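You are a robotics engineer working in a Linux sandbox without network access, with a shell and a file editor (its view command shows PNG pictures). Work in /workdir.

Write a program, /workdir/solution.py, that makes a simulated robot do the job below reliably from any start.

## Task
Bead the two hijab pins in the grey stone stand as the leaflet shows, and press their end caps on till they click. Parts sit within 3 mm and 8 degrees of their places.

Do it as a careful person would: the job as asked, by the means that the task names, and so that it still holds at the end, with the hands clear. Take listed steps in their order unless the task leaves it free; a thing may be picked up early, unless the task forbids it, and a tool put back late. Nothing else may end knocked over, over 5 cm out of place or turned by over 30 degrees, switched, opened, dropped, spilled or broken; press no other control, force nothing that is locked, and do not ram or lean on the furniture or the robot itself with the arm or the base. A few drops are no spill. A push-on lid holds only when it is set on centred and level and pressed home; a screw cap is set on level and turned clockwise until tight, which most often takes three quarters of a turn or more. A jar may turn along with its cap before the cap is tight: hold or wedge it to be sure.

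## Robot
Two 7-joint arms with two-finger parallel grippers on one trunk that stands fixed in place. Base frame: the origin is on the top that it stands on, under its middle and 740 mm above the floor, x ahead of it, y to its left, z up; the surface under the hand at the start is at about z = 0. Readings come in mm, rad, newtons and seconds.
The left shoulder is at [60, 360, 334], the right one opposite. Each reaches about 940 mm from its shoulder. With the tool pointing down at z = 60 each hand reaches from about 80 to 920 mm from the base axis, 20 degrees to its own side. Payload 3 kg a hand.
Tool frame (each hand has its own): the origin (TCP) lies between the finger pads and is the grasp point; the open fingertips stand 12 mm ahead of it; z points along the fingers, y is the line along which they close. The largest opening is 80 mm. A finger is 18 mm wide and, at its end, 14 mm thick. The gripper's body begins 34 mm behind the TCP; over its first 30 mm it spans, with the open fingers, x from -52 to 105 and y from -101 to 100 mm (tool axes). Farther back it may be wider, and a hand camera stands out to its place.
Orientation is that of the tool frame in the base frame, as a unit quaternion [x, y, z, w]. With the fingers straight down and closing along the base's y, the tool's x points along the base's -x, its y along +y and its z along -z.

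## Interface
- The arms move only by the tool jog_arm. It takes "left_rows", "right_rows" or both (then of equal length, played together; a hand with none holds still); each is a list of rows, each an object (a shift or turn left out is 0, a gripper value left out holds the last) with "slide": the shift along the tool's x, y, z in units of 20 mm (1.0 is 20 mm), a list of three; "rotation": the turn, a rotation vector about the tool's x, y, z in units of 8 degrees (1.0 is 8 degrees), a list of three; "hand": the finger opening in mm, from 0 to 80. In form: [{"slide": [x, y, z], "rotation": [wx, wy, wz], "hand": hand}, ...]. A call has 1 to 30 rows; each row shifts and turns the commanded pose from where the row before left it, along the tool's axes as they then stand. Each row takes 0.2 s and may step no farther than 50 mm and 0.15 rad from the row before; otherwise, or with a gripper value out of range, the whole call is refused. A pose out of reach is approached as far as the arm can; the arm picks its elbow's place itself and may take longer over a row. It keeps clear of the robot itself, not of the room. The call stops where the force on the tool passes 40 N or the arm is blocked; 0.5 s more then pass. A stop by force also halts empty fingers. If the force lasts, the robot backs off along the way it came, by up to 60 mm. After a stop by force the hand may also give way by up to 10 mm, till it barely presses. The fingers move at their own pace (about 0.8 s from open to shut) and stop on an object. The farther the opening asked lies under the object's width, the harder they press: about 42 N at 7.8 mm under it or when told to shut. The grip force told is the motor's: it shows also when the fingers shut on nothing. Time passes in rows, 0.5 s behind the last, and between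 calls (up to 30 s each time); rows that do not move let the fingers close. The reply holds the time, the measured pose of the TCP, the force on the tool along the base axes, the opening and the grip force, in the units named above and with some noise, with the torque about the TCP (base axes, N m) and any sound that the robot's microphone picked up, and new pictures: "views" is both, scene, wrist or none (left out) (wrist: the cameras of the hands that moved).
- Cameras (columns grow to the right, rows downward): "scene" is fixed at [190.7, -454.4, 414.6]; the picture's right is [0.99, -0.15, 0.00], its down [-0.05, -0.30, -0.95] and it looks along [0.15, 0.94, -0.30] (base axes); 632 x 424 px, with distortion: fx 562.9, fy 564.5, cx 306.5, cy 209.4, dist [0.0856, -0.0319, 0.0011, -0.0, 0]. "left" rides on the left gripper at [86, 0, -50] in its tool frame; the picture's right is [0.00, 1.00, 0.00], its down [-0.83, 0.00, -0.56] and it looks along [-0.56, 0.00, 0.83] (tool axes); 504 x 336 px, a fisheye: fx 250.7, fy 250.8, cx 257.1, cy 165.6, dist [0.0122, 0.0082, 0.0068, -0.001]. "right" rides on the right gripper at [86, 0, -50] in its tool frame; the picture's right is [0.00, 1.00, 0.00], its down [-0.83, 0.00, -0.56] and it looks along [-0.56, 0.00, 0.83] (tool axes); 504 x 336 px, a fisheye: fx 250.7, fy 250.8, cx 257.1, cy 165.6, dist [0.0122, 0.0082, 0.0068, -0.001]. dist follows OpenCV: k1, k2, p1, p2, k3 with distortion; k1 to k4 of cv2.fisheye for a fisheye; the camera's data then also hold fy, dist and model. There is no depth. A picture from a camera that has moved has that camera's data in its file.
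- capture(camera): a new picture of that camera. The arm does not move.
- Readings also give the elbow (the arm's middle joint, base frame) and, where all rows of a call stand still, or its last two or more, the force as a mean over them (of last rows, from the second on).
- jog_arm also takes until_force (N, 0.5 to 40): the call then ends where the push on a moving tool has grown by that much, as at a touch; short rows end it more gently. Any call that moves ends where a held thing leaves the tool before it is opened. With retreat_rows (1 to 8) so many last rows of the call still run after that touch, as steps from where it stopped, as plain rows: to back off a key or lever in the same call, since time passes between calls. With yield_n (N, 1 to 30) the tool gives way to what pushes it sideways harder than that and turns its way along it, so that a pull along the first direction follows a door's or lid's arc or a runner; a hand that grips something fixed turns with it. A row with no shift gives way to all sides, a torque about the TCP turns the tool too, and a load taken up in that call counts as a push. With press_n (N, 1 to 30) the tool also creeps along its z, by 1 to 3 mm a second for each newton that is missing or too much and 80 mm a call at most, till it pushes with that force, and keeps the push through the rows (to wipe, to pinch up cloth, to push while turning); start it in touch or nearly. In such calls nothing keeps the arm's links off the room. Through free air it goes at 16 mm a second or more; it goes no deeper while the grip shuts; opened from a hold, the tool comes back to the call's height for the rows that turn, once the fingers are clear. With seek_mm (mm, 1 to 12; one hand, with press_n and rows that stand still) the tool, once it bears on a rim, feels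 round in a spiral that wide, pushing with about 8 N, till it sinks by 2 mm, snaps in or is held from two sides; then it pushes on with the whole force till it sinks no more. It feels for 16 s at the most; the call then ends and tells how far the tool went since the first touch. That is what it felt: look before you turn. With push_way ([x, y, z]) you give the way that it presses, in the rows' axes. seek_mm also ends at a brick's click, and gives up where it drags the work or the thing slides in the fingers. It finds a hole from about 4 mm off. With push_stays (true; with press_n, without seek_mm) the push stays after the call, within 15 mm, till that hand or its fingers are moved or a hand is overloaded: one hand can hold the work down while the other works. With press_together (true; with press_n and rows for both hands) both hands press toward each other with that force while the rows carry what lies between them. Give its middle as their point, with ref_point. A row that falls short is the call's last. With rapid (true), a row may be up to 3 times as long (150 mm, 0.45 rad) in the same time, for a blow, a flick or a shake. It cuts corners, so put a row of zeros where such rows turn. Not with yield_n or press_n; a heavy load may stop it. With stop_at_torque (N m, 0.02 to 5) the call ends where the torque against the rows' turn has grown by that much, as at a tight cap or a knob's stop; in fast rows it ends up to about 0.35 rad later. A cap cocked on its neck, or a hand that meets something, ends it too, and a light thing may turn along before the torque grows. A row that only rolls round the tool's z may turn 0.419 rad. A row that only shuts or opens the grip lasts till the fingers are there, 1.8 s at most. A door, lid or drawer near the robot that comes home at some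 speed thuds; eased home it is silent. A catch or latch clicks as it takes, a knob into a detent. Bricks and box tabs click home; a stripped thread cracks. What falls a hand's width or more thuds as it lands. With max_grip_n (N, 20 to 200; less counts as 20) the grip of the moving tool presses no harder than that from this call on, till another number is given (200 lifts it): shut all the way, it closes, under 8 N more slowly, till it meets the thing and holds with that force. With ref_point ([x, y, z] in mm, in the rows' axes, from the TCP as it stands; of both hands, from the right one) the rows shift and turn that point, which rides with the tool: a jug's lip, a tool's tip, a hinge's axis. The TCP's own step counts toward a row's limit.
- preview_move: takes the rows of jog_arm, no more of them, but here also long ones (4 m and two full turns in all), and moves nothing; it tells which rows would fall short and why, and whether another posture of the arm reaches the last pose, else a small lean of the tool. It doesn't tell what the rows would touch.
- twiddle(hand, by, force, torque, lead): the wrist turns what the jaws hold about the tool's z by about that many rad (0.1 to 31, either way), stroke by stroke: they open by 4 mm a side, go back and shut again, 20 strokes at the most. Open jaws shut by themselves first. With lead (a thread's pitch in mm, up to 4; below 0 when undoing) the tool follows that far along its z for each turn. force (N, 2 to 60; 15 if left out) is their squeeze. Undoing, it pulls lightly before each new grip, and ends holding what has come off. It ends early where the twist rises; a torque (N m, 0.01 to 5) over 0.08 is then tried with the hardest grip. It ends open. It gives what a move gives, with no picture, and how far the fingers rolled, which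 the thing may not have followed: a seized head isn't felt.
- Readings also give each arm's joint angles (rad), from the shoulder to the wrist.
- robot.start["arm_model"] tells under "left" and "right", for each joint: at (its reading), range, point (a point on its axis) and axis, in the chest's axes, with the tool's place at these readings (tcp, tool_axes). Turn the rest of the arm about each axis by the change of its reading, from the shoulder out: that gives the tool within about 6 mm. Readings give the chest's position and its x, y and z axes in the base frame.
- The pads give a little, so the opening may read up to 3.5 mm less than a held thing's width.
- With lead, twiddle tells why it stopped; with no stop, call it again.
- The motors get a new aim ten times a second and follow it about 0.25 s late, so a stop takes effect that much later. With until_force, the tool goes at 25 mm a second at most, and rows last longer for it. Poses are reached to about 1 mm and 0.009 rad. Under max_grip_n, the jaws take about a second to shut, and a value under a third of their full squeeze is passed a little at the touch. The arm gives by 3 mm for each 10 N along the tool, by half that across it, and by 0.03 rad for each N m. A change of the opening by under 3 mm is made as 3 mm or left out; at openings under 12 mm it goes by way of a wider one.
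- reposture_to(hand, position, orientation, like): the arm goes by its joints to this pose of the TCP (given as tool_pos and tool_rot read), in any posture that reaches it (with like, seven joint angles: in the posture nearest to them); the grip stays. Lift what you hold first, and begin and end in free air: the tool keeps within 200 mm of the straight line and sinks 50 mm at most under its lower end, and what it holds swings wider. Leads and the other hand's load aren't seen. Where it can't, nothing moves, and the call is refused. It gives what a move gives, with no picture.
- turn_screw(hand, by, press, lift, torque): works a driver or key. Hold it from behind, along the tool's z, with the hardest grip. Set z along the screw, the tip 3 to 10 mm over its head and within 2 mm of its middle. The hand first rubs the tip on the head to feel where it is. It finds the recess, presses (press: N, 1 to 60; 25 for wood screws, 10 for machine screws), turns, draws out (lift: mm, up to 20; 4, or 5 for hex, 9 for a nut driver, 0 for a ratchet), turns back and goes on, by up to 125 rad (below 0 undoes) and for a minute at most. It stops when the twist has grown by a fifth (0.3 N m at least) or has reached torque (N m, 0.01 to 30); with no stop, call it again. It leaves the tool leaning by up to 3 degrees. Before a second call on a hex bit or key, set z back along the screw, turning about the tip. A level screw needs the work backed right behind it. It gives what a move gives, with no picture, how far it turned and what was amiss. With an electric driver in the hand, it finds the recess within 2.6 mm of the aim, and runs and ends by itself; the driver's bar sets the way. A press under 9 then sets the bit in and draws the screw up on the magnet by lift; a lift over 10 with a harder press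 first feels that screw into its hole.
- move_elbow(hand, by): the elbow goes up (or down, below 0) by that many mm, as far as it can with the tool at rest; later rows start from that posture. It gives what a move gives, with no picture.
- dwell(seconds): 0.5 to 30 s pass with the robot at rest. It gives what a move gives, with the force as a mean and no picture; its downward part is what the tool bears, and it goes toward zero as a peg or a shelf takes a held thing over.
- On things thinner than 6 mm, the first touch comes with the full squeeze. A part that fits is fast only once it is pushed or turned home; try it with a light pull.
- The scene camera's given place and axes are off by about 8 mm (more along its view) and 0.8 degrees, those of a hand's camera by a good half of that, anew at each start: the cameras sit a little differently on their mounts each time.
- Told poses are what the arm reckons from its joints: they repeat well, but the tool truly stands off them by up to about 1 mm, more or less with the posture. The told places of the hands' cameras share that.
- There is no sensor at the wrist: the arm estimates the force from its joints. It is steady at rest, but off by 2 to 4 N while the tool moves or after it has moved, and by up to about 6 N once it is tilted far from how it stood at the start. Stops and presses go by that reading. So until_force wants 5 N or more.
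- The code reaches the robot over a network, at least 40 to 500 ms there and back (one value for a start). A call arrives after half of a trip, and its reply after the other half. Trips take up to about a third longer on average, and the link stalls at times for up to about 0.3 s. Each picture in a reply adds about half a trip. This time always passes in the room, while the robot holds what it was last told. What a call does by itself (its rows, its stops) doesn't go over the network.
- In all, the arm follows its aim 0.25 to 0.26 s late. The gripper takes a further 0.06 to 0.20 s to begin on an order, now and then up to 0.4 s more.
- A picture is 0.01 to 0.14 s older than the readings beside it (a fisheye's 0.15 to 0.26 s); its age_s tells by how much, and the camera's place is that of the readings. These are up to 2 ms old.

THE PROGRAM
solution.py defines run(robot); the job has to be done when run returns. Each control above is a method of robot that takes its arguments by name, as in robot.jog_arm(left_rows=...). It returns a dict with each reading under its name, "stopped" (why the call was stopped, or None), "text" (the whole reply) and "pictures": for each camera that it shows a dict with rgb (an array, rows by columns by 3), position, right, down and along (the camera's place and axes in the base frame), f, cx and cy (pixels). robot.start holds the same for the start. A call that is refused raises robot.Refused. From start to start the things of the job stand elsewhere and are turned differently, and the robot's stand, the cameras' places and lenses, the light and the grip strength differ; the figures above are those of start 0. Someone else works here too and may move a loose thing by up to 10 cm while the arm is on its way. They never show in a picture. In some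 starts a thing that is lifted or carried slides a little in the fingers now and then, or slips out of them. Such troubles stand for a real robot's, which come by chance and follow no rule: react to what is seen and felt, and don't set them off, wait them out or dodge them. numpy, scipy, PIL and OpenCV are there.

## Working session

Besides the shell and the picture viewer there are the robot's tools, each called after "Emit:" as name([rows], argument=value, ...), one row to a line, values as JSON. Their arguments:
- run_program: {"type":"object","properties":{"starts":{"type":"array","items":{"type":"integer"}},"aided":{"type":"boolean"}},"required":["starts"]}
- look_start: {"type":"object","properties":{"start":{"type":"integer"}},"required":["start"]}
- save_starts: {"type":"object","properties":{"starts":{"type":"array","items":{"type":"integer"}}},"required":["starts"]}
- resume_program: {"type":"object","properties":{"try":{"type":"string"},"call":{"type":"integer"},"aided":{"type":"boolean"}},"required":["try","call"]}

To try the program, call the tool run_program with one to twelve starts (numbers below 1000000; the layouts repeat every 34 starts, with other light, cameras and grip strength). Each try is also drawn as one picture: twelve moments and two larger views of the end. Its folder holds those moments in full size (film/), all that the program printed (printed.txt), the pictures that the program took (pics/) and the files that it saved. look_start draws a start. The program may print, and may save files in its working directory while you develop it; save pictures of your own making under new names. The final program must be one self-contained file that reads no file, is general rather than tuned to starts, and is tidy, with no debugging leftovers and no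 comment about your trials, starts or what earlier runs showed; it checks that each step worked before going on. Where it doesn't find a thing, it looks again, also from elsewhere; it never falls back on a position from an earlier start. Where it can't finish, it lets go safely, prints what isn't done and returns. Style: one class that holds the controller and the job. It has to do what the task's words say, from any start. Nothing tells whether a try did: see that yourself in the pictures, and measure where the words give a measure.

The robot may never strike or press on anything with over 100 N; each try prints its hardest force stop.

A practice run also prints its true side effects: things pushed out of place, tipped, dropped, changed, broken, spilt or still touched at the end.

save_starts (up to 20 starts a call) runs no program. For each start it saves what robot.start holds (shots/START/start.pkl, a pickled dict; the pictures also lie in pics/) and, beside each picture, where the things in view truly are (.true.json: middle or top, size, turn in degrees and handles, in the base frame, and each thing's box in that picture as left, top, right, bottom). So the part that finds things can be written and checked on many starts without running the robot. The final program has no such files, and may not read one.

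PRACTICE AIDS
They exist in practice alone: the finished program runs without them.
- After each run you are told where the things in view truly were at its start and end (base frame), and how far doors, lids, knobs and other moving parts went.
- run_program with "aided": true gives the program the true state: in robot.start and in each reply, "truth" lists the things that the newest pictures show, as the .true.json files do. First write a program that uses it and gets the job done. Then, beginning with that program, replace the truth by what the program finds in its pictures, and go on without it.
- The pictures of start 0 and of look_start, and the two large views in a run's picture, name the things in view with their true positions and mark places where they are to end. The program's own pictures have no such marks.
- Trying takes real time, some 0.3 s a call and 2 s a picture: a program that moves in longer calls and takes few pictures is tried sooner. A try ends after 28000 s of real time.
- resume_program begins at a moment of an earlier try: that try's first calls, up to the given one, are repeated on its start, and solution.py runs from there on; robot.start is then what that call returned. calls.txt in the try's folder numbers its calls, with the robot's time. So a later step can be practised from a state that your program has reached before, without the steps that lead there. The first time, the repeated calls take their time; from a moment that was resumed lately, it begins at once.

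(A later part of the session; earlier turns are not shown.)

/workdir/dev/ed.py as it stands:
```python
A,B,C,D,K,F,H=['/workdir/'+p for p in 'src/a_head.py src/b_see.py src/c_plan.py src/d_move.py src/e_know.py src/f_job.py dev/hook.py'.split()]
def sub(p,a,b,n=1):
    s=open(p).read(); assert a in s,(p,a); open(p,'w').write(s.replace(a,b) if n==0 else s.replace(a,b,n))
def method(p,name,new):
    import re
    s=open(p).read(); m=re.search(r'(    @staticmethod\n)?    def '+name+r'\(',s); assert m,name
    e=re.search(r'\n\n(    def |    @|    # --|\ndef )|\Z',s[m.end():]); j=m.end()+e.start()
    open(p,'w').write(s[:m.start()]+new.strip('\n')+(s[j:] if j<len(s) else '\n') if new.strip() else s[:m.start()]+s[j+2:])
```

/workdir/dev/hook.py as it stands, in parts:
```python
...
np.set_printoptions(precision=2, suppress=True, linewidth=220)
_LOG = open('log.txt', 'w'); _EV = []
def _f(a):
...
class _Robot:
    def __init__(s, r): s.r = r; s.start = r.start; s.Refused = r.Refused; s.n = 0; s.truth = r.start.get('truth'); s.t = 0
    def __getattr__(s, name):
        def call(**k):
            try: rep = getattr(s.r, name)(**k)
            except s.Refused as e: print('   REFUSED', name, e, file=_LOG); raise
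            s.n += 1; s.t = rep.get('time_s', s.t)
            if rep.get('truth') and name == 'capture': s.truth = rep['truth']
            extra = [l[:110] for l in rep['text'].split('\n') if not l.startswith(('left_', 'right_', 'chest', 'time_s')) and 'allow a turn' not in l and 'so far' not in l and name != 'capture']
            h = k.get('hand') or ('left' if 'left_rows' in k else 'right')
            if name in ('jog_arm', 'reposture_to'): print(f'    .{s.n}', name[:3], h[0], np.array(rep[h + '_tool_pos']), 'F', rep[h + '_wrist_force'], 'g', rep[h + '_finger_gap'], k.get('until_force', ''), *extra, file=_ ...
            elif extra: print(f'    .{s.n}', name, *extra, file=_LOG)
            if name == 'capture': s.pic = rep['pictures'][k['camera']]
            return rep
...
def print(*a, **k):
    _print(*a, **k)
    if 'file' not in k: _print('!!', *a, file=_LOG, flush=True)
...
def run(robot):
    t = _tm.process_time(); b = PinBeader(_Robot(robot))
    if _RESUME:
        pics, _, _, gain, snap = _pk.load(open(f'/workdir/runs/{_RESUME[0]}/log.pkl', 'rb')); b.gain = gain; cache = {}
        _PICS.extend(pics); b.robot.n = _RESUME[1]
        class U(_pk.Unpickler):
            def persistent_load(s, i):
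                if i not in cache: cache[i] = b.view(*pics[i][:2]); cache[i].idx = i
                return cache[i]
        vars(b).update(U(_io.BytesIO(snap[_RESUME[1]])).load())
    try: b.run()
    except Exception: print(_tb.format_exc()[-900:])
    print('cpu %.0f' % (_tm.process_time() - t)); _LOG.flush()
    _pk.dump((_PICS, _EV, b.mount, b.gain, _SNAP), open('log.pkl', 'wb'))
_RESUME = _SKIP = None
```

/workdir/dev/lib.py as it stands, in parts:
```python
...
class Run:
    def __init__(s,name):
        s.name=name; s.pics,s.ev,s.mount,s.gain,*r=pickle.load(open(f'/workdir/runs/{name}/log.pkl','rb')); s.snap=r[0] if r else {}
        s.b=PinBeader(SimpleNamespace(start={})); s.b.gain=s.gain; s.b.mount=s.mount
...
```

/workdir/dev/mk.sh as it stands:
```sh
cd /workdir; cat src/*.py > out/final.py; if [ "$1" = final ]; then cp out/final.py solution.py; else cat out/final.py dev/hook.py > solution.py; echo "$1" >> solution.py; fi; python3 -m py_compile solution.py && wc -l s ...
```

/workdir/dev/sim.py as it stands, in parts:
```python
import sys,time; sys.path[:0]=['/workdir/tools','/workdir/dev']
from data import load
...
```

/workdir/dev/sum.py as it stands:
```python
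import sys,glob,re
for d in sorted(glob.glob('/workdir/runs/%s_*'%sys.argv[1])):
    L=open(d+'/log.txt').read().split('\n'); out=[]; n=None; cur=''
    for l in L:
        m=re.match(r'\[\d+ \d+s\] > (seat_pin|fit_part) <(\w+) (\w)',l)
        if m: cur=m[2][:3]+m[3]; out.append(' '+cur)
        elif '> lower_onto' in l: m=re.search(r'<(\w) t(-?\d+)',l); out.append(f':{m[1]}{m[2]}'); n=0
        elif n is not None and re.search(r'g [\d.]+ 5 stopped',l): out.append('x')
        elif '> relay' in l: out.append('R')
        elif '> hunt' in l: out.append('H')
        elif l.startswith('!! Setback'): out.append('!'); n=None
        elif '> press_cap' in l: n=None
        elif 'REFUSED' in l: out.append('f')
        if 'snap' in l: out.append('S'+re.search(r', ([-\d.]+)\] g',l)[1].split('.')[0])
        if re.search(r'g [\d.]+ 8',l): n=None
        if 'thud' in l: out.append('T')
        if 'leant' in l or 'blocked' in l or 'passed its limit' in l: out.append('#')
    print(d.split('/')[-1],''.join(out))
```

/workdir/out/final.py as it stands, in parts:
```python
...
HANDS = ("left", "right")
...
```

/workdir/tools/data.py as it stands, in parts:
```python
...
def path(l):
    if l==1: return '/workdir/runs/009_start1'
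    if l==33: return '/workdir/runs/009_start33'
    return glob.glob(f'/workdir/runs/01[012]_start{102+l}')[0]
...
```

```bash
cd /workdir; python3 dev/sum.py 028; echo; for s in 22 32; do echo == $s; grep -v "^    \.[0-9]* jog" runs/028_start$s/log.txt | grep -B4 "did not get through\|fell short" | cut -c1-200 | grep -v "tune\|> pick\|> relay\|fit_part"; done
```

```text
028_start14  golp:r25x silp:r25x greb:l35 blub:l25 whib:l45 pinbH:l25 redb:l35 blab:l25 whibR:r25 golcR! golcR! golcR:l35S8 silc:l35S7
028_start19  golp:r25x silp:r0x grebR:l35 blub:r25 whib:l35 pinb:r25 redb:l35 blab:r35 whib:r25 golcR:l35xxxS9 silcT! silcH! silcH:r25xS8
028_start22  golp:r15 silp:l35x greb:r25 blub:l35 whib:l35 pinb:l35 redb:l35 blab:l35 whib:r35 golcRff##! golcf##! golcf#! golcf#! golcf#! golc:l25! golc:l35xS16 silc:l35xxxS9
028_start26 ! golp:r25x silp:r-15x greb:l35 blubR:r25 whib:r35 pinb:r25 redb:l35x blab:l35 whib:r25 golcR:l35xS12 silcf:l35S9
028_start27  golp:r25x silp:r0x grebT! grebH:r35 blub:r35 whib:r35 pinb:l45 redb:r35 blab:r15 whib:r25 golc:l35xS10 silc:l45xS5
028_start28  golp:r25 silp:r25xx greb:r25 blub:r25 whib:r25 pinb:r25 redb:r35 blab:l35 whib:l35 golcR:r25S9 silc:r35S9
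028_start29  golp:r25x silp:r35 greb:r35 blub:l25 whibH:l35 pinb:l25 redb:l25 blab:l25 whib:l25 golc:r35xxxS15 silc:l35S8
028_start30  golp:r25x silp:r25x greb:r25 blub:r15 whib:r25 pinb:r45 redb:r15 blab:r35 whib:r25 golc:l35xS7 silc:l35xS10
028_start32  golp:r25x silp:r25 greb! greb:l25 blub:l25 whib! whib:l25 pinb:l25 redb:l35 blab:r35 whibRH:r25 golc:l35xS9 silc! silc:l35S10
028_start6  golp:r25x silp:l45x greb:l35 blub:l45 whib:r25 pinb:l45 redb:l35 blab:l45 whib:l45 golc:l35xS10 silc:l45xS10

== 22
    .396 rep l [304.1 498.9 199.6] F [-1.1, -0.7, -1.0] g 11.8 
    .397 rep l [328.6 437.1 149.5] F [0.8, -1.2, 0.9] g 11.8 
   REFUSED reposture_to it found no way there; nothing moved
   REFUSED reposture_to it found no way there; nothing moved
!! Setback: the left arm did not get through.
[409 598s] > hover <l t25 h180 c0.7 p[278. 373. 108.] y0>
   REFUSED reposture_to it found no way there; nothing moved
!! Setback: the left arm did not get through.
[414 607s] > hover <l t25 h210 c0.7 p[278. 373. 108.] y0>
   REFUSED reposture_to it found no way there; nothing moved
!! Setback: the left arm did not get through.
[418 612s] > hover <l t25 h150 c1.0 p[278. 373. 108.] y0>
   REFUSED reposture_to it found no way there; nothing moved
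!! Setback: the left arm did not get through.
[421 617s] > hover <l t25 h240 c1.0 p[278. 373. 108.] y0>
   REFUSED reposture_to it found no way there; nothing moved
!! Setback: the left arm did not get through.
--
[439 641s] > hover <l t25 h210 c0.4 p[430. 380.   7.] y-0>
    .440 rep l [444.6 342.9 157.2] F [-1.1, 0.9, -0.3] g 11.8 
    .441 rep l [498.5 314.1 129.3] F [1.8, -2.4, -0.3] g 11.8 
    .442 rep l [432.7 382.4  58.9] F [0.2, -2.2, 1.5] g 11.8 
!! Setback: the left hand fell short of its aim.
== 32
[130 183s] > grasp <green bead [425.8 485.    5. ] > <l t25 h150 c1.2 p[424. 485.   5.] y0> [425.8  484.98   5.  ]
[135 190s] > hover <l t25 h130 c0.1 p[312.  98.  87.] y0>
    .136 rep l [428.9 279.8 106.5] F [-0.4, 2.4, -0.8] g 13.4 
    .137 rep l [311.6  98.6 155.9] F [1.2, 0.5, 0.0] g 13.4 
!! Setback: the left arm did not get through.
--
[190 263s] > grasp <white bead [342.8 323.3   5. ] > <l t25 h190 c0.6 p[342. 323.   5.] y0> [342.77 323.34   5.  ]
[195 270s] > hover <l t25 h160 c0.1 p[312.  98.  87.] y0>
    .196 rep l [341.7 323.3 104.5] F [0.0, 0.8, -0.8] g 14.1 
    .197 rep l [311.6  98.1 155.4] F [1.3, 1.7, 0.2] g 14.1 
!! Setback: the left arm did not get through.
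--
[417 578s] > hover <l t35 h70 c0.3 p[257.  90.  98.] y0>
    .418 rep l [287.8 377.3 107.1] F [0.8, 0.6, -3.4] g 12.0 
    .419 rep l [313.4 249.4 122.5] F [-0.9, 0.7, -0.3] g 12.0 
    .420 rep l [256.5  90.  144.7] F [0.0, 1.7, -1.4] g 12.0 
!! Setback: the left arm did not get through.
```

```bash
cd /workdir; grep -v "^    \.[0-9]* " runs/028_start14/log.txt | awk '/fit_part <gold cap/,/lower_onto/' | cut -c1-170 | head -40; grep -v "^    \.[0-9]* " runs/028_start26/log.txt | grep -B16 -A3 "not in sight" | cut -c1-150 | grep -v hover
```

```text
[389 584s] > fit_part <gold cap [159.4 386.3   7.2] >
[389 584s] > relay <gold cap [159.4 386.3   7.2] > (<r t25 h90 c0.3 p[268. 298. 108.] y0> <l t35 h170 c0.3 p[268. 298. 108.] y0> <r t35 h90 c0.3 p[268. 298. 108.] y0> <l 
[389 584s] > slide stand <l t45 h231 c1.7 p[312. 354.  38.] y0> [ 44.28 -23.22   0.  ]
[389 584s] > hover <l t45 h231 c1.7 p[312. 354.  38.] y0>
!! Setback: no hand can get at the gold cap.
[400 625s] > fit_part <gold cap [159.4 386.3   7.2] >
[400 625s] > relay <gold cap [159.4 386.3   7.2] > (<l t35 h190 c0.3 p[275. 294. 108.] y0> <r t25 h220 c0.4 p[275. 294. 108.] y0> <r t35 h190 c0.5 p[275. 294. 108.] y0> <
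[400 625s] > slide stand <l t45 h231 c1.6 p[319. 349.  38.] y0> [ 44.13 -23.52   0.  ]
[400 625s] > hover <l t45 h231 c1.6 p[319. 349.  38.] y0>
!! Setback: no hand can get at the gold cap.
[409 658s] > fit_part <gold cap [159.4 386.3   7.2] >
[409 658s] > relay <gold cap [159.4 386.3   7.2] > (<l t35 h190 c0.3 p[277. 294. 108.] y0> <r t25 h220 c0.4 p[277. 294. 108.] y0> <r t35 h190 c0.5 p[277. 294. 108.] y0> <
[409 658s] > slide stand <l t45 h231 c1.6 p[322. 349.  38.] y0> [ 44.31 -23.16   0.  ]
[409 658s] > hover <l t45 h231 c1.6 p[322. 349.  38.] y0>
[417 686s] > pick <gold cap [159.4 386.3   7.2] > <l t52 h220 c3.6 p[159. 386.   7.] y30>
[417 686s] > tune left
[417 686s] > hover <l t52 h220 c3.6 p[159. 386.   7.] y30>
[427]   inspect <gold cap [159.1 385.7   7.2] > -> True  TRUE [160.0, 386.0, 7.0] tilt 0
[427 701s] > grasp <gold cap [159.1 385.7   7.2] > <l t52 h220 c3.6 p[159. 386.   7.] y30> [159.13 385.69   7.2 ]
[434 713s] > set_down <l t50 h220 c0.3 p[460. 410.   7.] y0>
[434 713s] > hover <l t50 h220 c0.3 p[460. 410.   7.] y0>
[440 724s] > slide stand <l t45 h231 c1.6 p[366. 325.  38.] y0> [-53.5  29.   -0. ]
[440 724s] > hover <l t45 h231 c1.6 p[366. 325.  38.] y0>
[447 738s] > pick <gold cap [460.  410.    7.2] > <l t35 h190 c0.4 p[460. 410.   7.] y0>
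[447 738s] > tune left
[447 738s] > hover <l t35 h190 c0.4 p[460. 410.   7.] y0>
[455]   inspect <gold cap [459.9 408.6   7.2] > -> True  TRUE [459.0, 409.0, 7.0] tilt 0
[455 749s] > grasp <gold cap [459.9 408.6   7.2] > <l t35 h190 c0.4 p[460. 410.   7.] y0> [459.92 408.65   7.2 ]
[461 758s] > hover <l t35 h170 c0.1 p[268. 297. 108.] y0>
[468]   measure_seat stand -> [267.6  296.49  52.  ] 
[468]   find_tip <gold pin [268.3 297.1  52. ] > -> ([266.95 295.75 109.  ] 0.45)  TRUE [268.0, 296.0, 57.0] tilt 0
[468]   in_hand (<v> <v>) -> ([-5.97 -0.67  6.93] [ 0.57 -0.   -0.82] 0.45)  was [-5.98  0.    6.92] [ 0.57 -0.   -0.82] world [284.78 271.19 145.4 ] [ 0.   -0.01  1.  ] 
[468 766s] > lower_onto <l t35 h170 c0.1 p[268. 297. 108.] y0> [-9.98 -0.63 12.67] [267.27 296.12 109.  ] 1.40 7
[0 0s] > survey
[35]   calibrate -> None [ 0.43 -1.76  2.7 ][ 0.14  0.16 -0.39] [-1.75  1.77 -2.87][-0.27 -0.28  0.24]
[35]   calibrate -> None [ 1.48 -1.32  1.86][ 0.19  0.21 -0.3 ] [ 0.28  1.99 -5.21][-0.11 -0.02  0.33]
!! Setback: the block is not in sight.
[35 36s] > survey
```

```bash
cd /workdir; grep -A0 "^    \.\(39[2-9]\|400\|40[4-9]\) " runs/028_start14/log.txt | cut -c1-170; echo; grep "^    \.\(39[5-9]\|4[01][0-9]\|42[0-9]\|43[0-9]\|44[0-6]\) " runs/028_start22/log.txt | cut -c1-200
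```

```text
    .392 rep r [ 330.  -170.2  360.6] F [1.3, 2.0, 0.5] g 24.0 
    .393 rep l [329.2 376.4  66.3] F [1.5, 0.5, 0.3] g 24.0 
    .394 jog l [329.3 376.3  66. ] F [1.2, -0.1, 0.6] g 77.6 
    .395 jog l [312.5 353.7  37.8] F [1.3, -1.0, 1.6] g 77.6 7
    .396 jog l [313.  353.8  38. ] F [1.3, 0.6, 5.1] g 55.2 
    .397 jog l [320.  349.   37.7] F [5.3, 0.0, -0.8] g 55.2 20 stopped in row 4 (left hand): the force on the tool changed by as much as was asked; the commanded pose no
    .398 jog l [319.5 349.9  37.8] F [1.3, 0.9, -0.7] g 78.0 
    .399 jog l [336.5 371.8  66.9] F [1.6, -0.8, 0.4] g 78.0 
--
    .400 jog l [336.3 371.9 111.5] F [0.9, 0.4, 0.5] g 78.0 15
--
    .404 jog l [319.1 348.6  38.6] F [2.3, -0.4, 0.5] g 78.0 7
    .405 jog l [319.3 348.7  38.8] F [2.1, 0.2, 0.8] g 55.2 
    .406 jog l [321.7 348.8  38.9] F [4.4, -0.1, 0.6] g 55.2 20 stopped in row 2 (left hand): the force on the tool changed by as much as was asked; the commanded pose no
    .407 jog l [320.8 348.4  38. ] F [1.7, 0.5, 0.7] g 78.0 
    .408 jog l [338.  370.7  66.7] F [1.7, -1.7, 0.6] g 78.0 
--
    .409 jog l [337.8 370.6 111.8] F [1.9, 0.5, 1.2] g 78.0 15

    .395 rep l [223.6 501.2  76.6] F [-3.1, 0.7, -1.2] g 11.8 
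    .396 rep l [304.1 498.9 199.6] F [-1.1, -0.7, -1.0] g 11.8 
    .397 rep l [328.6 437.1 149.5] F [0.8, -1.2, 0.9] g 11.8 
    .398 jog l [346.2 452.8 147. ] F [0.6, 1.6, 1.5] g 11.8 15
    .399 jog l [366.9 464.4 143.7] F [-0.6, 0.9, 1.3] g 11.8 15
    .400 jog l [386.6 472.3 142.5] F [-0.4, -0.5, -1.2] g 11.8 15
    .401 jog l [408.4 478.2 141.6] F [-1.6, 1.1, -1.9] g 11.8 15
    .402 jog l [428.7 480.6 140.8] F [-0.5, -1.1, -1.4] g 11.8 15
    .403 jog l [448.2 480.3 139.5] F [-0.3, 0.5, 1.4] g 11.8 15
    .404 jog l [465.6 476.5 137.6] F [-0.7, 2.0, 1.3] g 11.8 15
    .405 jog l [483.2 471.3 136. ] F [1.6, 0.6, 0.6] g 11.8 15
    .406 jog l [497.8 462.4 133.5] F [1.3, -0.2, 0.7] g 11.8 15
    .407 jog l [509.7 453.4 131.1] F [1.1, -0.2, -1.0] g 11.8 15
    .408 jog l [518.7 441.7 127.9] F [0.0, -1.0, 0.0] g 11.8 15 the left forearm leant on something, up to 11 N
    .409 jog l [519.7 440.6 128.8] F [1.6, 0.4, 0.3] g 11.8 15 the left forearm leant on something, up to 28 N stopped in row 1 (left hand): the arm was blocked (forearm on something outside); the com
    .410 jog l [539.7 431.7 151.3] F [1.3, -1.9, -1.6] g 11.8 15 the left forearm leant on something, up to 5 N
    .411 jog l [554.1 416.  174.5] F [1.8, -0.6, 0.8] g 11.8 15
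    .412 jog l [561.7 397.9 192.1] F [1.0, -0.1, -0.3] g 11.8 15
    .413 jog l [561.7 376.3 204.6] F [0.5, -0.9, 1.9] g 11.8 15
    .414 jog l [561.6 360.9 206.9] F [1.3, -0.2, 1.2] g 11.8 15 the left forearm leant on something, up to 73 N stopped in row 1 (left hand): the arm was blocked (forearm on something outside); the co
    .415 jog l [566.  354.5 208.4] F [2.1, -2.0, 0.3] g 11.8 15
    .416 jog l [567.4 346.3 206.9] F [1.0, -2.1, 0.4] g 11.8 15
    .417 jog l [564.7 337.1 205.5] F [1.6, -1.1, 1.5] g 11.8 15
    .418 jog l [558.5 328.9 201.3] F [1.3, -1.9, 1.6] g 11.8 15 the left forearm leant on something, up to 67 N stopped in row 1 (left hand): the arm was blocked (forearm on something outside); the co
    .419 jog l [557.3 312.7 196.1] F [0.2, -0.8, -0.5] g 11.8 15
    .420 jog l [551.3 296.3 190.9] F [2.6, -0.2, -2.1] g 11.8 15
    .421 jog l [544.3 276.2 187.5] F [1.3, -1.9, -0.4] g 11.8 15 the left forearm leant on something, up to 52 N stopped in row 1 (left hand): the arm was blocked (forearm on something outside); the c
    .422 jog l [546.4 275.3 188.5] F [3.0, -0.4, 0.8] g 11.8 15
    .423 jog l [545.5 274.4 188.4] F [1.4, -0.8, -0.4] g 11.8 15
    .424 jog l [542.3 274.1 186.4] F [0.7, -2.1, 2.0] g 11.8 15
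    .425 jog l [538.3 262.7 185.5] F [1.9, -0.6, -0.1] g 11.8 15 the left forearm leant on something, up to 71 N stopped in row 1 (left hand): the arm was blocked (forearm on something outside); the c
    .426 rep l [480.9 272.2 155.4] F [1.7, -1.6, 0.2] g 11.8 
    .427 rep l [424.8 293.2 138.7] F [2.1, -1.1, 0.8] g 11.8 
    .428 rep l [371.3 320.1 134.2] F [1.2, -1.9, 1.6] g 11.8 
    .429 rep l [322.1 348.4 140.2] F [0.3, -0.3, 0.5] g 11.8 
    .430 rep l [275.  374.1 151.9] F [1.4, 0.0, 0.6] g 11.8 
    .431 jog l [284.5 369.7 152.5] F [-1.1, 0.5, 0.0] g 11.8 
    .434 jog l [266.  378.3 151.1] F [0.6, 1.5, -0.8] g 11.8 
    .437 jog l [275.8 373.1 151.1] F [0.3, 0.3, -0.1] g 11.8 
    .438 jog l [275.6 373.  144.5] F [-1.9, 1.0, -0.1] g 11.8 7 left hand out of reach, approached as far as the arm can: row 3 (row 3: the arm would meet the robot's body; s
    .439 jog l [275.6 373.  144.5] F [-1.9, 1.0, 0.0] g 11.8 7 left hand out of reach, approached as far as the arm can: row 1 (row 1: the arm would meet the robot's body; s
    .440 rep l [444.6 342.9 157.2] F [-1.1, 0.9, -0.3] g 11.8 
    .441 rep l [498.5 314.1 129.3] F [1.8, -2.4, -0.3] g 11.8 
    .442 rep l [432.7 382.4  58.9] F [0.2, -2.2, 1.5] g 11.8 
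    .443 jog l [432.9 381.8  30.2] F [-0.8, -1.0, 1.1] g 11.8 
    .444 jog l [433.2 382.   17.9] F [-3.2, -1.9, 2.4] g 11.8 6
    .445 jog l [433.2 382.   17.9] F [-3.1, -1.9, 2.4] g 23.8 
    .446 jog l [432.9 382.   59.3] F [-0.8, -1.0, 1.8] g 23.8 
```

```bash
cd /workdir; ls runs/028_start22; grep -n "^39[5-9]\|^ *39[5-9]" runs/028_start22/calls.txt | cut -c1-420; grep -h REFUSED runs/02[2-8]*/log.txt | sort | uniq -c; grep -l "leant\|blocked" runs/02[2-8]*/log.txt; grep -c " rep " runs/028*/log.txt | cut -d: -f2 | tr '\n' ' '
```

```text
calls.txt
film
film.png
log.pkl
log.txt
pics
printed.txt
solution.py
395:395 577.0 s reposture_to
396:396 578.8 s reposture_to
397:397 580.0 s reposture_to
398:398 581.8 s jog_arm
399:399 583.4 s jog_arm
     21    REFUSED reposture_to it found no way there; nothing moved
runs/028_start22/log.txt
98 138 126 123 110 94 85 94 89 74 
```

```bash
cd /workdir; cat > /tmp/e5.py <<'EOF'
import sys; sys.path.insert(0,'/workdir/dev')
from ed import *
sub(H,"            try: rep = getattr(s.r, name)(**k)\n","            if name in ('reposture_to', 'jog_arm'): _REP.append([s.n, name, k, {h: s.last[h + '_joint angles'] for h in HANDS}, None, ''])\n            try: rep = s.last = getattr(s.r, name)(**k)\n")
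sub(H,"            s.n += 1;","            if name in ('reposture_to', 'jog_arm'): _REP[-1][4:] = {h: rep[h + '_joint angles'] for h in HANDS}, rep['text'][-400:]\n            s.n += 1;")
sub(H,"s.start = r.start;","s.start = s.last = r.start;")
sub(H,"_EV = []","_EV = []; _REP = []")
sub(H,"b.gain, _SNAP), open","b.gain, _SNAP, _REP), open")
sub('/workdir/dev/lib.py',"s.snap=r[0] if r else {}","s.snap=r[0] if r else {}; s.rep=r[1] if len(r)>1 else []")
EOF
python3 /tmp/e5.py; sh dev/mk.sh
```

```text
1643 solution.py
```

Emit:
run_program(starts=[22,32,16,23])

```text
start 22: the program ran to its end; ended at 6 s after 5 calls; force stops 0; side effects: none; picture: runs/029_start22/film.png
truly, at the start (base frame, mm): pin stand middle [259.0, 395.0, 26.0], turned 131.0 degrees; hijab pin middle [223.0, 276.0, 55.0], turned -128.0 degrees; bead middle [469.0, 135.0, 10.0], turned 138.0 degrees; bead middle [477.0, 261.0, 10.0], turned -158.0 degrees; bead middle [440.0, 398.0, 5.0], turned -86.0 degrees; bead middle [326.0, 255.0, 5.0], turned -168.0 degrees; hijab pin middle [261.0, 246.0, 50.0], turned -128.0 degrees; bead middle [412.0, 337.0, 5.0], turned 111.0 degrees; bead middle [378.0, 411.0, 5.0], turned -17.0 degrees; bead middle [534.0, 415.0, 5.0], turned 106.0 degrees; end cap middle [181.0, 502.0, 7.0], turned 8.0 degrees; end cap middle [390.0, 461.0, 7.0], turned 24.0 degrees; rolled hijab middle [437.0, 0.0, 46.0], turned -115.0 degrees; rolled hijab middle [437.0, -80.0, 46.0], turned 44.0 degrees; wooden block middle [242.0, 261.0, 25.0], turned -38.0 degrees; rolled hijab middle [357.0, 0.0, 46.0], turned 178.0 degrees
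truly, at the end (base frame, mm): pin stand middle [259.0, 395.0, 26.0], turned 131.0 degrees; hijab pin middle [223.0, 276.0, 55.0], turned -128.0 degrees; bead middle [469.0, 135.0, 10.0], turned 138.0 degrees; bead middle [477.0, 261.0, 10.0], turned -158.0 degrees; bead middle [440.0, 398.0, 5.0], turned -86.0 degrees; bead middle [326.0, 255.0, 5.0], turned -168.0 degrees; hijab pin middle [261.0, 246.0, 50.0], turned -128.0 degrees; bead middle [412.0, 337.0, 5.0], turned 111.0 degrees; bead middle [378.0, 411.0, 5.0], turned -17.0 degrees; bead middle [534.0, 415.0, 5.0], turned 106.0 degrees; end cap middle [181.0, 502.0, 7.0], turned 8.0 degrees; end cap middle [390.0, 461.0, 7.0], turned 24.0 degrees; wooden block middle [242.0, 261.0, 25.0], turned -38.0 degrees; rolled hijab middle [357.0, -80.0, 46.0], turned -23.0 degrees; rolled hijab middle [277.0, -80.0, 46.0], turned -90.0 degrees; rolled hijab middle [437.0, -80.0, 46.0], turned 44.0 degrees
 line 770, in travel
    self.swing(hand, goal)
    ~~~~~~~~~~^^^^^^^^^^^^
  File "solution.py", line 780, in swing
    self.command("reposture_to", hand=hand, position=pos.tolist(), like=b.tolist(),
    ~~~~~~~~~~~~^^^^^^^^^^^^^^^^^^^^^^^^^^^^^^^^^^^^^^^^^^^^^^^^^^^^^^^^^^^^^^^^^^^
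                 orientation=Rotation.from_matrix(rot).as_quat().tolist())
                 ^^^^^^^^^^^^^^^^^^^^^^^^^^^^^^^^^^^^^^^^^^^^^^^^^^^^^^^^^
  File "solution.py", line 754, in command
    self.state = getattr(self.robot, control)(**arguments)
                 ~~~~~~~~~~~~~~~~~~~~~~~~~~~~^^^^^^^^^^^^^
  File "solution.py", line 1568, in call
    if name in ('reposture_to', 'jog_arm'): _REP.append([s.n, name, k, {h: s.last[h + '_joint angles'] for h in HANDS}, None, ''])
                                                                           ~~~~~~^^^^^^^^^^^^^^^^^^^^^
KeyError: 'left_joint angles'

cpu 0

start 32: the program ran to its end; ended at 7 s after 5 calls; force stops 0; side effects: none; picture: runs/029_start32/film.png
truly, at the start (base frame, mm): pin stand middle [286.0, 94.0, 26.0], turned -171.0 degrees; hijab pin middle [248.0, 213.0, 55.0], turned -77.0 degrees; bead middle [426.0, 485.0, 5.0], turned -150.0 degrees; bead middle [343.0, 323.0, 5.0], turned -41.0 degrees; bead middle [473.0, 337.0, 10.0], turned -176.0 degrees; bead middle [508.0, 186.0, 10.0], turned 32.0 degrees; hijab pin middle [295.0, 224.0, 50.0], turned -77.0 degrees; bead middle [374.0, 429.0, 5.0], turned 13.0 degrees; bead middle [464.0, 466.0, 5.0], turned 46.0 degrees; bead middle [548.0, 210.0, 10.0], turned 53.0 degrees; end cap middle [327.0, 452.0, 7.0], turned 50.0 degrees; end cap middle [289.0, 379.0, 7.0], turned -34.0 degrees; rolled hijab middle [437.0, 0.0, 46.0], turned -115.0 degrees; rolled hijab middle [437.0, -80.0, 46.0], turned 44.0 degrees; leaflet middle [690.0, 274.0, 133.0], turned -90.0 degrees; rolled hijab middle [357.0, 0.0, 46.0], turned 178.0 degrees
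truly, at the end (base frame, mm): pin stand middle [286.0, 94.0, 26.0], turned -171.0 degrees; hijab pin middle [248.0, 213.0, 55.0], turned -77.0 degrees; bead middle [426.0, 485.0, 5.0], turned -150.0 degrees; bead middle [343.0, 323.0, 5.0], turned -41.0 degrees; bead middle [473.0, 337.0, 10.0], turned -176.0 degrees; bead middle [508.0, 186.0, 10.0], turned 32.0 degrees; hijab pin middle [295.0, 224.0, 50.0], turned -77.0 degrees; bead middle [374.0, 429.0, 5.0], turned 13.0 degrees; bead middle [464.0, 466.0, 5.0], turned 46.0 degrees; bead middle [548.0, 210.0, 10.0], turned 53.0 degrees; end cap middle [327.0, 452.0, 7.0], turned 50.0 degrees; end cap middle [289.0, 379.0, 7.0], turned -34.0 degrees; wooden block middle [272.0, 218.0, 25.0], turned 13.0 degrees; rolled hijab middle [357.0, -80.0, 46.0], turned -23.0 degrees; bead board middle [490.0, 289.0, 3.0], turned -84.0 degrees; rolled hijab middle [277.0, -80.0, 46.0], turned -90.0 degrees
 line 770, in travel
    self.swing(hand, goal)
    ~~~~~~~~~~^^^^^^^^^^^^
  File "solution.py", line 780, in swing
    self.command("reposture_to", hand=hand, position=pos.tolist(), like=b.tolist(),
    ~~~~~~~~~~~~^^^^^^^^^^^^^^^^^^^^^^^^^^^^^^^^^^^^^^^^^^^^^^^^^^^^^^^^^^^^^^^^^^^
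                 orientation=Rotation.from_matrix(rot).as_quat().tolist())
                 ^^^^^^^^^^^^^^^^^^^^^^^^^^^^^^^^^^^^^^^^^^^^^^^^^^^^^^^^^
  File "solution.py", line 754, in command
    self.state = getattr(self.robot, control)(**arguments)
                 ~~~~~~~~~~~~~~~~~~~~~~~~~~~~^^^^^^^^^^^^^
  File "solution.py", line 1568, in call
    if name in ('reposture_to', 'jog_arm'): _REP.append([s.n, name, k, {h: s.last[h + '_joint angles'] for h in HANDS}, None, ''])
                                                                           ~~~~~~^^^^^^^^^^^^^^^^^^^^^
KeyError: 'left_joint angles'

cpu 0

start 16: the program ran to its end; ended at 7 s after 5 calls; force stops 0; side effects: none; picture: runs/029_start16/film.png
truly, at the start (base frame, mm): pin stand middle [268.0, 277.0, 26.0], turned 139.0 degrees; hijab pin middle [216.0, 154.0, 55.0], turned -79.0 degrees; bead middle [359.0, 128.0, 5.0], turned 13.0 degrees; bead middle [494.0, 205.0, 10.0], turned 13.0 degrees; bead middle [299.0, 457.0, 5.0], turned -96.0 degrees; bead middle [566.0, 335.0, 5.0], turned -80.0 degrees; hijab pin middle [263.0, 163.0, 50.0], turned -79.0 degrees; bead middle [496.0, 70.0, 5.0], turned 171.0 degrees; bead middle [544.0, 212.0, 10.0], turned -84.0 degrees; bead middle [536.0, 131.0, 5.0], turned -88.0 degrees; end cap middle [202.0, 360.0, 7.0], turned -175.0 degrees; end cap middle [420.0, 465.0, 7.0], turned -29.0 degrees; leaflet middle [696.0, 250.0, 133.0], turned -91.0 degrees; rolled hijab middle [437.0, 0.0, 46.0], turned -115.0 degrees; rolled hijab middle [437.0, -80.0, 46.0], turned 44.0 degrees; rolled hijab middle [357.0, 0.0, 46.0], turned 178.0 degrees
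truly, at the end (base frame, mm): pin stand middle [268.0, 277.0, 26.0], turned 139.0 degrees; hijab pin middle [216.0, 154.0, 55.0], turned -79.0 degrees; bead middle [359.0, 128.0, 5.0], turned 13.0 degrees; bead middle [494.0, 205.0, 10.0], turned 13.0 degrees; bead middle [299.0, 457.0, 5.0], turned -96.0 degrees; bead middle [566.0, 335.0, 5.0], turned -80.0 degrees; hijab pin middle [263.0, 163.0, 50.0], turned -79.0 degrees; bead middle [496.0, 70.0, 5.0], turned 171.0 degrees; bead middle [544.0, 212.0, 10.0], turned -84.0 degrees; bead middle [536.0, 131.0, 5.0], turned -88.0 degrees; end cap middle [202.0, 360.0, 7.0], turned -175.0 degrees; end cap middle [420.0, 465.0, 7.0], turned -29.0 degrees; wooden block middle [240.0, 159.0, 25.0], turned 11.0 degrees; rolled hijab middle [357.0, -80.0, 46.0], turned -23.0 degrees; bead board middle [487.0, 290.0, 3.0], turned -90.0 degrees; rolled hijab middle [277.0, -80.0, 46.0], turned -90.0 degrees
 line 770, in travel
    self.swing(hand, goal)
    ~~~~~~~~~~^^^^^^^^^^^^
  File "solution.py", line 780, in swing
    self.command("reposture_to", hand=hand, position=pos.tolist(), like=b.tolist(),
    ~~~~~~~~~~~~^^^^^^^^^^^^^^^^^^^^^^^^^^^^^^^^^^^^^^^^^^^^^^^^^^^^^^^^^^^^^^^^^^^
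                 orientation=Rotation.from_matrix(rot).as_quat().tolist())
                 ^^^^^^^^^^^^^^^^^^^^^^^^^^^^^^^^^^^^^^^^^^^^^^^^^^^^^^^^^
  File "solution.py", line 754, in command
    self.state = getattr(self.robot, control)(**arguments)
                 ~~~~~~~~~~~~~~~~~~~~~~~~~~~~^^^^^^^^^^^^^
  File "solution.py", line 1568, in call
    if name in ('reposture_to', 'jog_arm'): _REP.append([s.n, name, k, {h: s.last[h + '_joint angles'] for h in HANDS}, None, ''])
                                                                           ~~~~~~^^^^^^^^^^^^^^^^^^^^^
KeyError: 'left_joint angles'

cpu 0

start 23: the program ran to its end; ended at 7 s after 5 calls; force stops 0; side effects: none; picture: runs/029_start23/film.png
truly, at the start (base frame, mm): pin stand middle [466.0, 443.0, 26.0], turned -91.0 degrees; hijab pin middle [295.0, 216.0, 55.0], turned -120.0 degrees; bead middle [555.0, 102.0, 5.0], turned -135.0 degrees; bead middle [408.0, 361.0, 5.0], turned -138.0 degrees; bead middle [262.0, 399.0, 5.0], turned 143.0 degrees; bead middle [518.0, 396.0, 5.0], turned -165.0 degrees; hijab pin middle [336.0, 192.0, 50.0], turned -120.0 degrees; bead middle [518.0, 158.0, 10.0], turned 141.0 degrees; bead middle [448.0, 296.0, 10.0], turned 150.0 degrees; bead middle [434.0, 77.0, 5.0], turned -116.0 degrees; end cap middle [185.0, 266.0, 7.0], turned -61.0 degrees; end cap middle [302.0, 422.0, 7.0], turned -125.0 degrees; rolled hijab middle [437.0, -50.0, 46.0], turned -115.0 degrees; rolled hijab middle [357.0, -50.0, 46.0], turned 178.0 degrees; bead board middle [487.0, 240.0, 3.0], turned -90.0 degrees; leaflet middle [697.0, 278.0, 133.0], turned -90.0 degrees
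truly, at the end (base frame, mm): pin stand middle [466.0, 443.0, 26.0], turned -91.0 degrees; hijab pin middle [295.0, 216.0, 55.0], turned -120.0 degrees; bead middle [555.0, 102.0, 5.0], turned -135.0 degrees; bead middle [408.0, 361.0, 5.0], turned -138.0 degrees; bead middle [262.0, 399.0, 5.0], turned 143.0 degrees; bead middle [518.0, 396.0, 5.0], turned -165.0 degrees; hijab pin middle [336.0, 192.0, 50.0], turned -120.0 degrees; bead middle [518.0, 158.0, 10.0], turned 141.0 degrees; bead middle [448.0, 296.0, 10.0], turned 150.0 degrees; bead middle [434.0, 77.0, 5.0], turned -116.0 degrees; end cap middle [185.0, 266.0, 7.0], turned -61.0 degrees; end cap middle [302.0, 422.0, 7.0], turned -125.0 degrees; wooden block middle [315.0, 204.0, 25.0], turned -30.0 degrees; rolled hijab middle [357.0, -130.0, 46.0], turned -23.0 degrees; rolled hijab middle [277.0, -130.0, 46.0], turned -90.0 degrees; rolled hijab middle [437.0, -130.0, 46.0], turned 44.0 degrees
 line 770, in travel
    self.swing(hand, goal)
    ~~~~~~~~~~^^^^^^^^^^^^
  File "solution.py", line 780, in swing
    self.command("reposture_to", hand=hand, position=pos.tolist(), like=b.tolist(),
    ~~~~~~~~~~~~^^^^^^^^^^^^^^^^^^^^^^^^^^^^^^^^^^^^^^^^^^^^^^^^^^^^^^^^^^^^^^^^^^^
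                 orientation=Rotation.from_matrix(rot).as_quat().tolist())
                 ^^^^^^^^^^^^^^^^^^^^^^^^^^^^^^^^^^^^^^^^^^^^^^^^^^^^^^^^^
  File "solution.py", line 754, in command
    self.state = getattr(self.robot, control)(**arguments)
                 ~~~~~~~~~~~~~~~~~~~~~~~~~~~~^^^^^^^^^^^^^
  File "solution.py", line 1568, in call
    if name in ('reposture_to', 'jog_arm'): _REP.append([s.n, name, k, {h: s.last[h + '_joint angles'] for h in HANDS}, None, ''])
                                                                           ~~~~~~^^^^^^^^^^^^^^^^^^^^^
KeyError: 'left_joint angles'

cpu 0
```

```bash
cd /workdir; python3 - <<'EOF'
import sys; sys.path.insert(0,'/workdir/dev')
from ed import *
sub(H,"try: rep = s.last = getattr","try: rep = getattr")
sub(H,"            s.n += 1;","            if 'left_joint angles' in rep: s.last = rep\n            s.n += 1;")
sub(H,"print(_tb.format_exc()[-900:])","print(_tb.format_exc()[-400:])")
EOF
sh dev/mk.sh
```

```text
1644 solution.py
```

Emit:
run_program(starts=[22,32,16,23], aided=true)

```text
start 22: the program ran to its end; ended at 705 s after 527 calls; force stops 0; side effects: none; picture: runs/030_start22/film.png
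truly, at the start (base frame, mm): pin stand middle [259.0, 395.0, 26.0], turned 131.0 degrees; hijab pin middle [223.0, 276.0, 55.0], turned -128.0 degrees; bead middle [469.0, 135.0, 10.0], turned 138.0 degrees; bead middle [477.0, 261.0, 10.0], turned -158.0 degrees; bead middle [440.0, 398.0, 5.0], turned -86.0 degrees; bead middle [326.0, 255.0, 5.0], turned -168.0 degrees; hijab pin middle [261.0, 246.0, 50.0], turned -128.0 degrees; bead middle [412.0, 337.0, 5.0], turned 111.0 degrees; bead middle [378.0, 411.0, 5.0], turned -17.0 degrees; bead middle [534.0, 415.0, 5.0], turned 106.0 degrees; end cap middle [181.0, 502.0, 7.0], turned 8.0 degrees; end cap middle [390.0, 461.0, 7.0], turned 24.0 degrees; rolled hijab middle [437.0, 0.0, 46.0], turned -115.0 degrees; rolled hijab middle [437.0, -80.0, 46.0], turned 44.0 degrees; wooden block middle [242.0, 261.0, 25.0], turned -38.0 degrees; rolled hijab middle [357.0, 0.0, 46.0], turned 178.0 degrees
truly, at the end (base frame, mm): pin stand middle [259.0, 395.0, 26.0], turned 131.0 degrees; hijab pin middle [277.0, 374.0, 57.0], turned -91.0 degrees; bead middle [278.0, 373.0, 66.0], turned 68.0 degrees; bead middle [277.0, 374.0, 76.0], turned -119.0 degrees; bead middle [278.0, 373.0, 86.0], turned -76.0 degrees; bead middle [278.0, 374.0, 96.0], turned -147.0 degrees; hijab pin middle [241.0, 417.0, 52.0], turned -50.0 degrees; bead middle [241.0, 416.0, 66.0], turned 172.0 degrees; bead middle [240.0, 417.0, 76.0], turned 71.0 degrees; bead middle [240.0, 416.0, 86.0], turned -4.0 degrees; end cap middle [277.0, 374.0, 109.0], turned 63.0 degrees; end cap middle [241.0, 417.0, 99.0], turned 65.0 degrees; rolled hijab middle [357.0, -80.0, 46.0], turned -23.0 degrees; rolled hijab middle [277.0, -80.0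, 46.0], turned -90.0 degrees; rolled hijab middle [437.0, -80.0, 46.0], turned 44.0 degrees; bamboo organiser middle [336.0, -270.0, 32.0], turned -90.0 degrees
Setback: the left arm did not get through.
Both pins are beaded and capped.
cpu 81

start 32: the program ran to its end; ended at 607 s after 453 calls; force stops 0; side effects: none; picture: runs/030_start32/film.png
truly, at the start (base frame, mm): pin stand middle [286.0, 94.0, 26.0], turned -171.0 degrees; hijab pin middle [248.0, 213.0, 55.0], turned -77.0 degrees; bead middle [426.0, 485.0, 5.0], turned -150.0 degrees; bead middle [343.0, 323.0, 5.0], turned -41.0 degrees; bead middle [473.0, 337.0, 10.0], turned -176.0 degrees; bead middle [508.0, 186.0, 10.0], turned 32.0 degrees; hijab pin middle [295.0, 224.0, 50.0], turned -77.0 degrees; bead middle [374.0, 429.0, 5.0], turned 13.0 degrees; bead middle [464.0, 466.0, 5.0], turned 46.0 degrees; bead middle [548.0, 210.0, 10.0], turned 53.0 degrees; end cap middle [327.0, 452.0, 7.0], turned 50.0 degrees; end cap middle [289.0, 379.0, 7.0], turned -34.0 degrees; rolled hijab middle [437.0, 0.0, 46.0], turned -115.0 degrees; rolled hijab middle [437.0, -80.0, 46.0], turned 44.0 degrees; leaflet middle [690.0, 274.0, 133.0], turned -90.0 degrees; rolled hijab middle [357.0, 0.0, 46.0], turned 178.0 degrees
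truly, at the end (base frame, mm): pin stand middle [286.0, 94.0, 26.0], turned -171.0 degrees; hijab pin middle [314.0, 99.0, 57.0], turned 141.0 degrees; bead middle [314.0, 99.0, 66.0], turned -118.0 degrees; bead middle [314.0, 99.0, 76.0], turned -83.0 degrees; bead middle [314.0, 99.0, 86.0], turned 145.0 degrees; bead middle [315.0, 99.0, 96.0], turned -39.0 degrees; hijab pin middle [258.0, 90.0, 52.0], turned -4.0 degrees; bead middle [257.0, 90.0, 66.0], turned -117.0 degrees; bead middle [258.0, 90.0, 76.0], turned -73.0 degrees; bead middle [257.0, 89.0, 86.0], turned -18.0 degrees; end cap middle [314.0, 99.0, 109.0], turned 0.0 degrees; end cap middle [258.0, 90.0, 99.0], turned -164.0 degrees; rolled hijab middle [357.0, -80.0, 46.0], turned -23.0 degrees; rolled hijab middle [277.0, -80.0, 46.0], turned -90.0 degrees; rolled hijab middle [437.0, -80.0, 46.0], turned 44.0 degrees; bamboo organiser middle [336.0, -270.0, 32.0], turned -90.0 degrees
Both pins are beaded and capped.
cpu 32

start 16: the program ran to its end; ended at 529 s after 425 calls; force stops 0; side effects: none; picture: runs/030_start16/film.png
truly, at the start (base frame, mm): pin stand middle [268.0, 277.0, 26.0], turned 139.0 degrees; hijab pin middle [216.0, 154.0, 55.0], turned -79.0 degrees; bead middle [359.0, 128.0, 5.0], turned 13.0 degrees; bead middle [494.0, 205.0, 10.0], turned 13.0 degrees; bead middle [299.0, 457.0, 5.0], turned -96.0 degrees; bead middle [566.0, 335.0, 5.0], turned -80.0 degrees; hijab pin middle [263.0, 163.0, 50.0], turned -79.0 degrees; bead middle [496.0, 70.0, 5.0], turned 171.0 degrees; bead middle [544.0, 212.0, 10.0], turned -84.0 degrees; bead middle [536.0, 131.0, 5.0], turned -88.0 degrees; end cap middle [202.0, 360.0, 7.0], turned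 -175.0 degrees; end cap middle [420.0, 465.0, 7.0], turned -29.0 degrees; leaflet middle [696.0, 250.0, 133.0], turned -91.0 degrees; rolled hijab middle [437.0, 0.0, 46.0], turned -115.0 degrees; rolled hijab middle [437.0, -80.0, 46.0], turned 44.0 degrees; rolled hijab middle [357.0, 0.0, 46.0], turned 178.0 degrees
truly, at the end (base frame, mm): pin stand middle [268.0, 277.0, 26.0], turned 139.0 degrees; hijab pin middle [290.0, 258.0, 57.0], turned -6.0 degrees; bead middle [290.0, 258.0, 66.0], turned 11.0 degrees; bead middle [290.0, 258.0, 96.0], turned 53.0 degrees; bead middle [289.0, 258.0, 86.0], turned -145.0 degrees; bead middle [290.0, 258.0, 76.0], turned -33.0 degrees; hijab pin middle [247.0, 295.0, 52.0], turned -126.0 degrees; bead middle [247.0, 296.0, 66.0], turned 118.0 degrees; bead middle [247.0, 295.0, 76.0], turned 118.0 degrees; bead middle [247.0, 295.0, 86.0], turned -97.0 degrees; end cap middle [290.0, 258.0, 109.0], turned 115.0 degrees; end cap middle [247.0, 295.0, 99.0], turned -48.0 degrees; rolled hijab middle [357.0, -80.0, 46.0], turned -23.0 degrees; rolled hijab middle [277.0, -80.0, 46.0], turned -90.0 degrees; rolled hijab middle [437.0, -80.0, 46.0], turned 44.0 degrees; bamboo organiser middle [336.0, -270.0, 32.0], turned -90.0 degrees
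Both pins are beaded and capped.
cpu 45

start 23: the program ran to its end; ended at 630 s after 469 calls; force stops 0; side effects: none; picture: runs/030_start23/film.png
truly, at the start (base frame, mm): pin stand middle [466.0, 443.0, 26.0], turned -91.0 degrees; hijab pin middle [295.0, 216.0, 55.0], turned -120.0 degrees; bead middle [555.0, 102.0, 5.0], turned -135.0 degrees; bead middle [408.0, 361.0, 5.0], turned -138.0 degrees; bead middle [262.0, 399.0, 5.0], turned 143.0 degrees; bead middle [518.0, 396.0, 5.0], turned -165.0 degrees; hijab pin middle [336.0, 192.0, 50.0], turned -120.0 degrees; bead middle [518.0, 158.0, 10.0], turned 141.0 degrees; bead middle [448.0, 296.0, 10.0], turned 150.0 degrees; bead middle [434.0, 77.0, 5.0], turned -116.0 degrees; end cap middle [185.0, 266.0, 7.0], turned -61.0 degrees; end cap middle [302.0, 422.0, 7.0], turned -125.0 degrees; rolled hijab middle [437.0, -50.0, 46.0], turned -115.0 degrees; rolled hijab middle [357.0, -50.0, 46.0], turned 178.0 degrees; bead board middle [487.0, 240.0, 3.0], turned -90.0 degrees; leaflet middle [697.0, 278.0, 133.0], turned -90.0 degrees
truly, at the end (base frame, mm): pin stand middle [466.0, 443.0, 26.0], turned -91.0 degrees; hijab pin middle [466.0, 471.0, 57.0], turned 158.0 degrees; bead middle [466.0, 471.0, 66.0], turned -49.0 degrees; bead middle [466.0, 471.0, 76.0], turned -100.0 degrees; bead middle [466.0, 472.0, 86.0], turned 82.0 degrees; bead middle [466.0, 472.0, 96.0], turned 134.0 degrees; hijab pin middle [465.0, 415.0, 52.0], turned -131.0 degrees; bead middle [465.0, 415.0, 66.0], turned 118.0 degrees; bead middle [465.0, 415.0, 76.0], turned 151.0 degrees; bead middle [465.0, 415.0, 86.0], turned 173.0 degrees; end cap middle [466.0, 471.0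, 109.0], turned -112.0 degrees; end cap middle [465.0, 415.0, 99.0], turned -155.0 degrees; rolled hijab middle [357.0, -130.0, 46.0], turned -23.0 degrees; rolled hijab middle [277.0, -130.0, 46.0], turned -90.0 degrees; rolled hijab middle [437.0, -130.0, 46.0], turned 44.0 degrees; rolled hijab middle [357.0, -50.0, 46.0], turned 178.0 degrees
Setback: the left arm did not get through.
Setback: the left arm did not get through.
Setback: the left hand fell short of its aim.
Setback: the gold pin has to be taken another way.
Both pins are beaded and capped.
cpu 40
```

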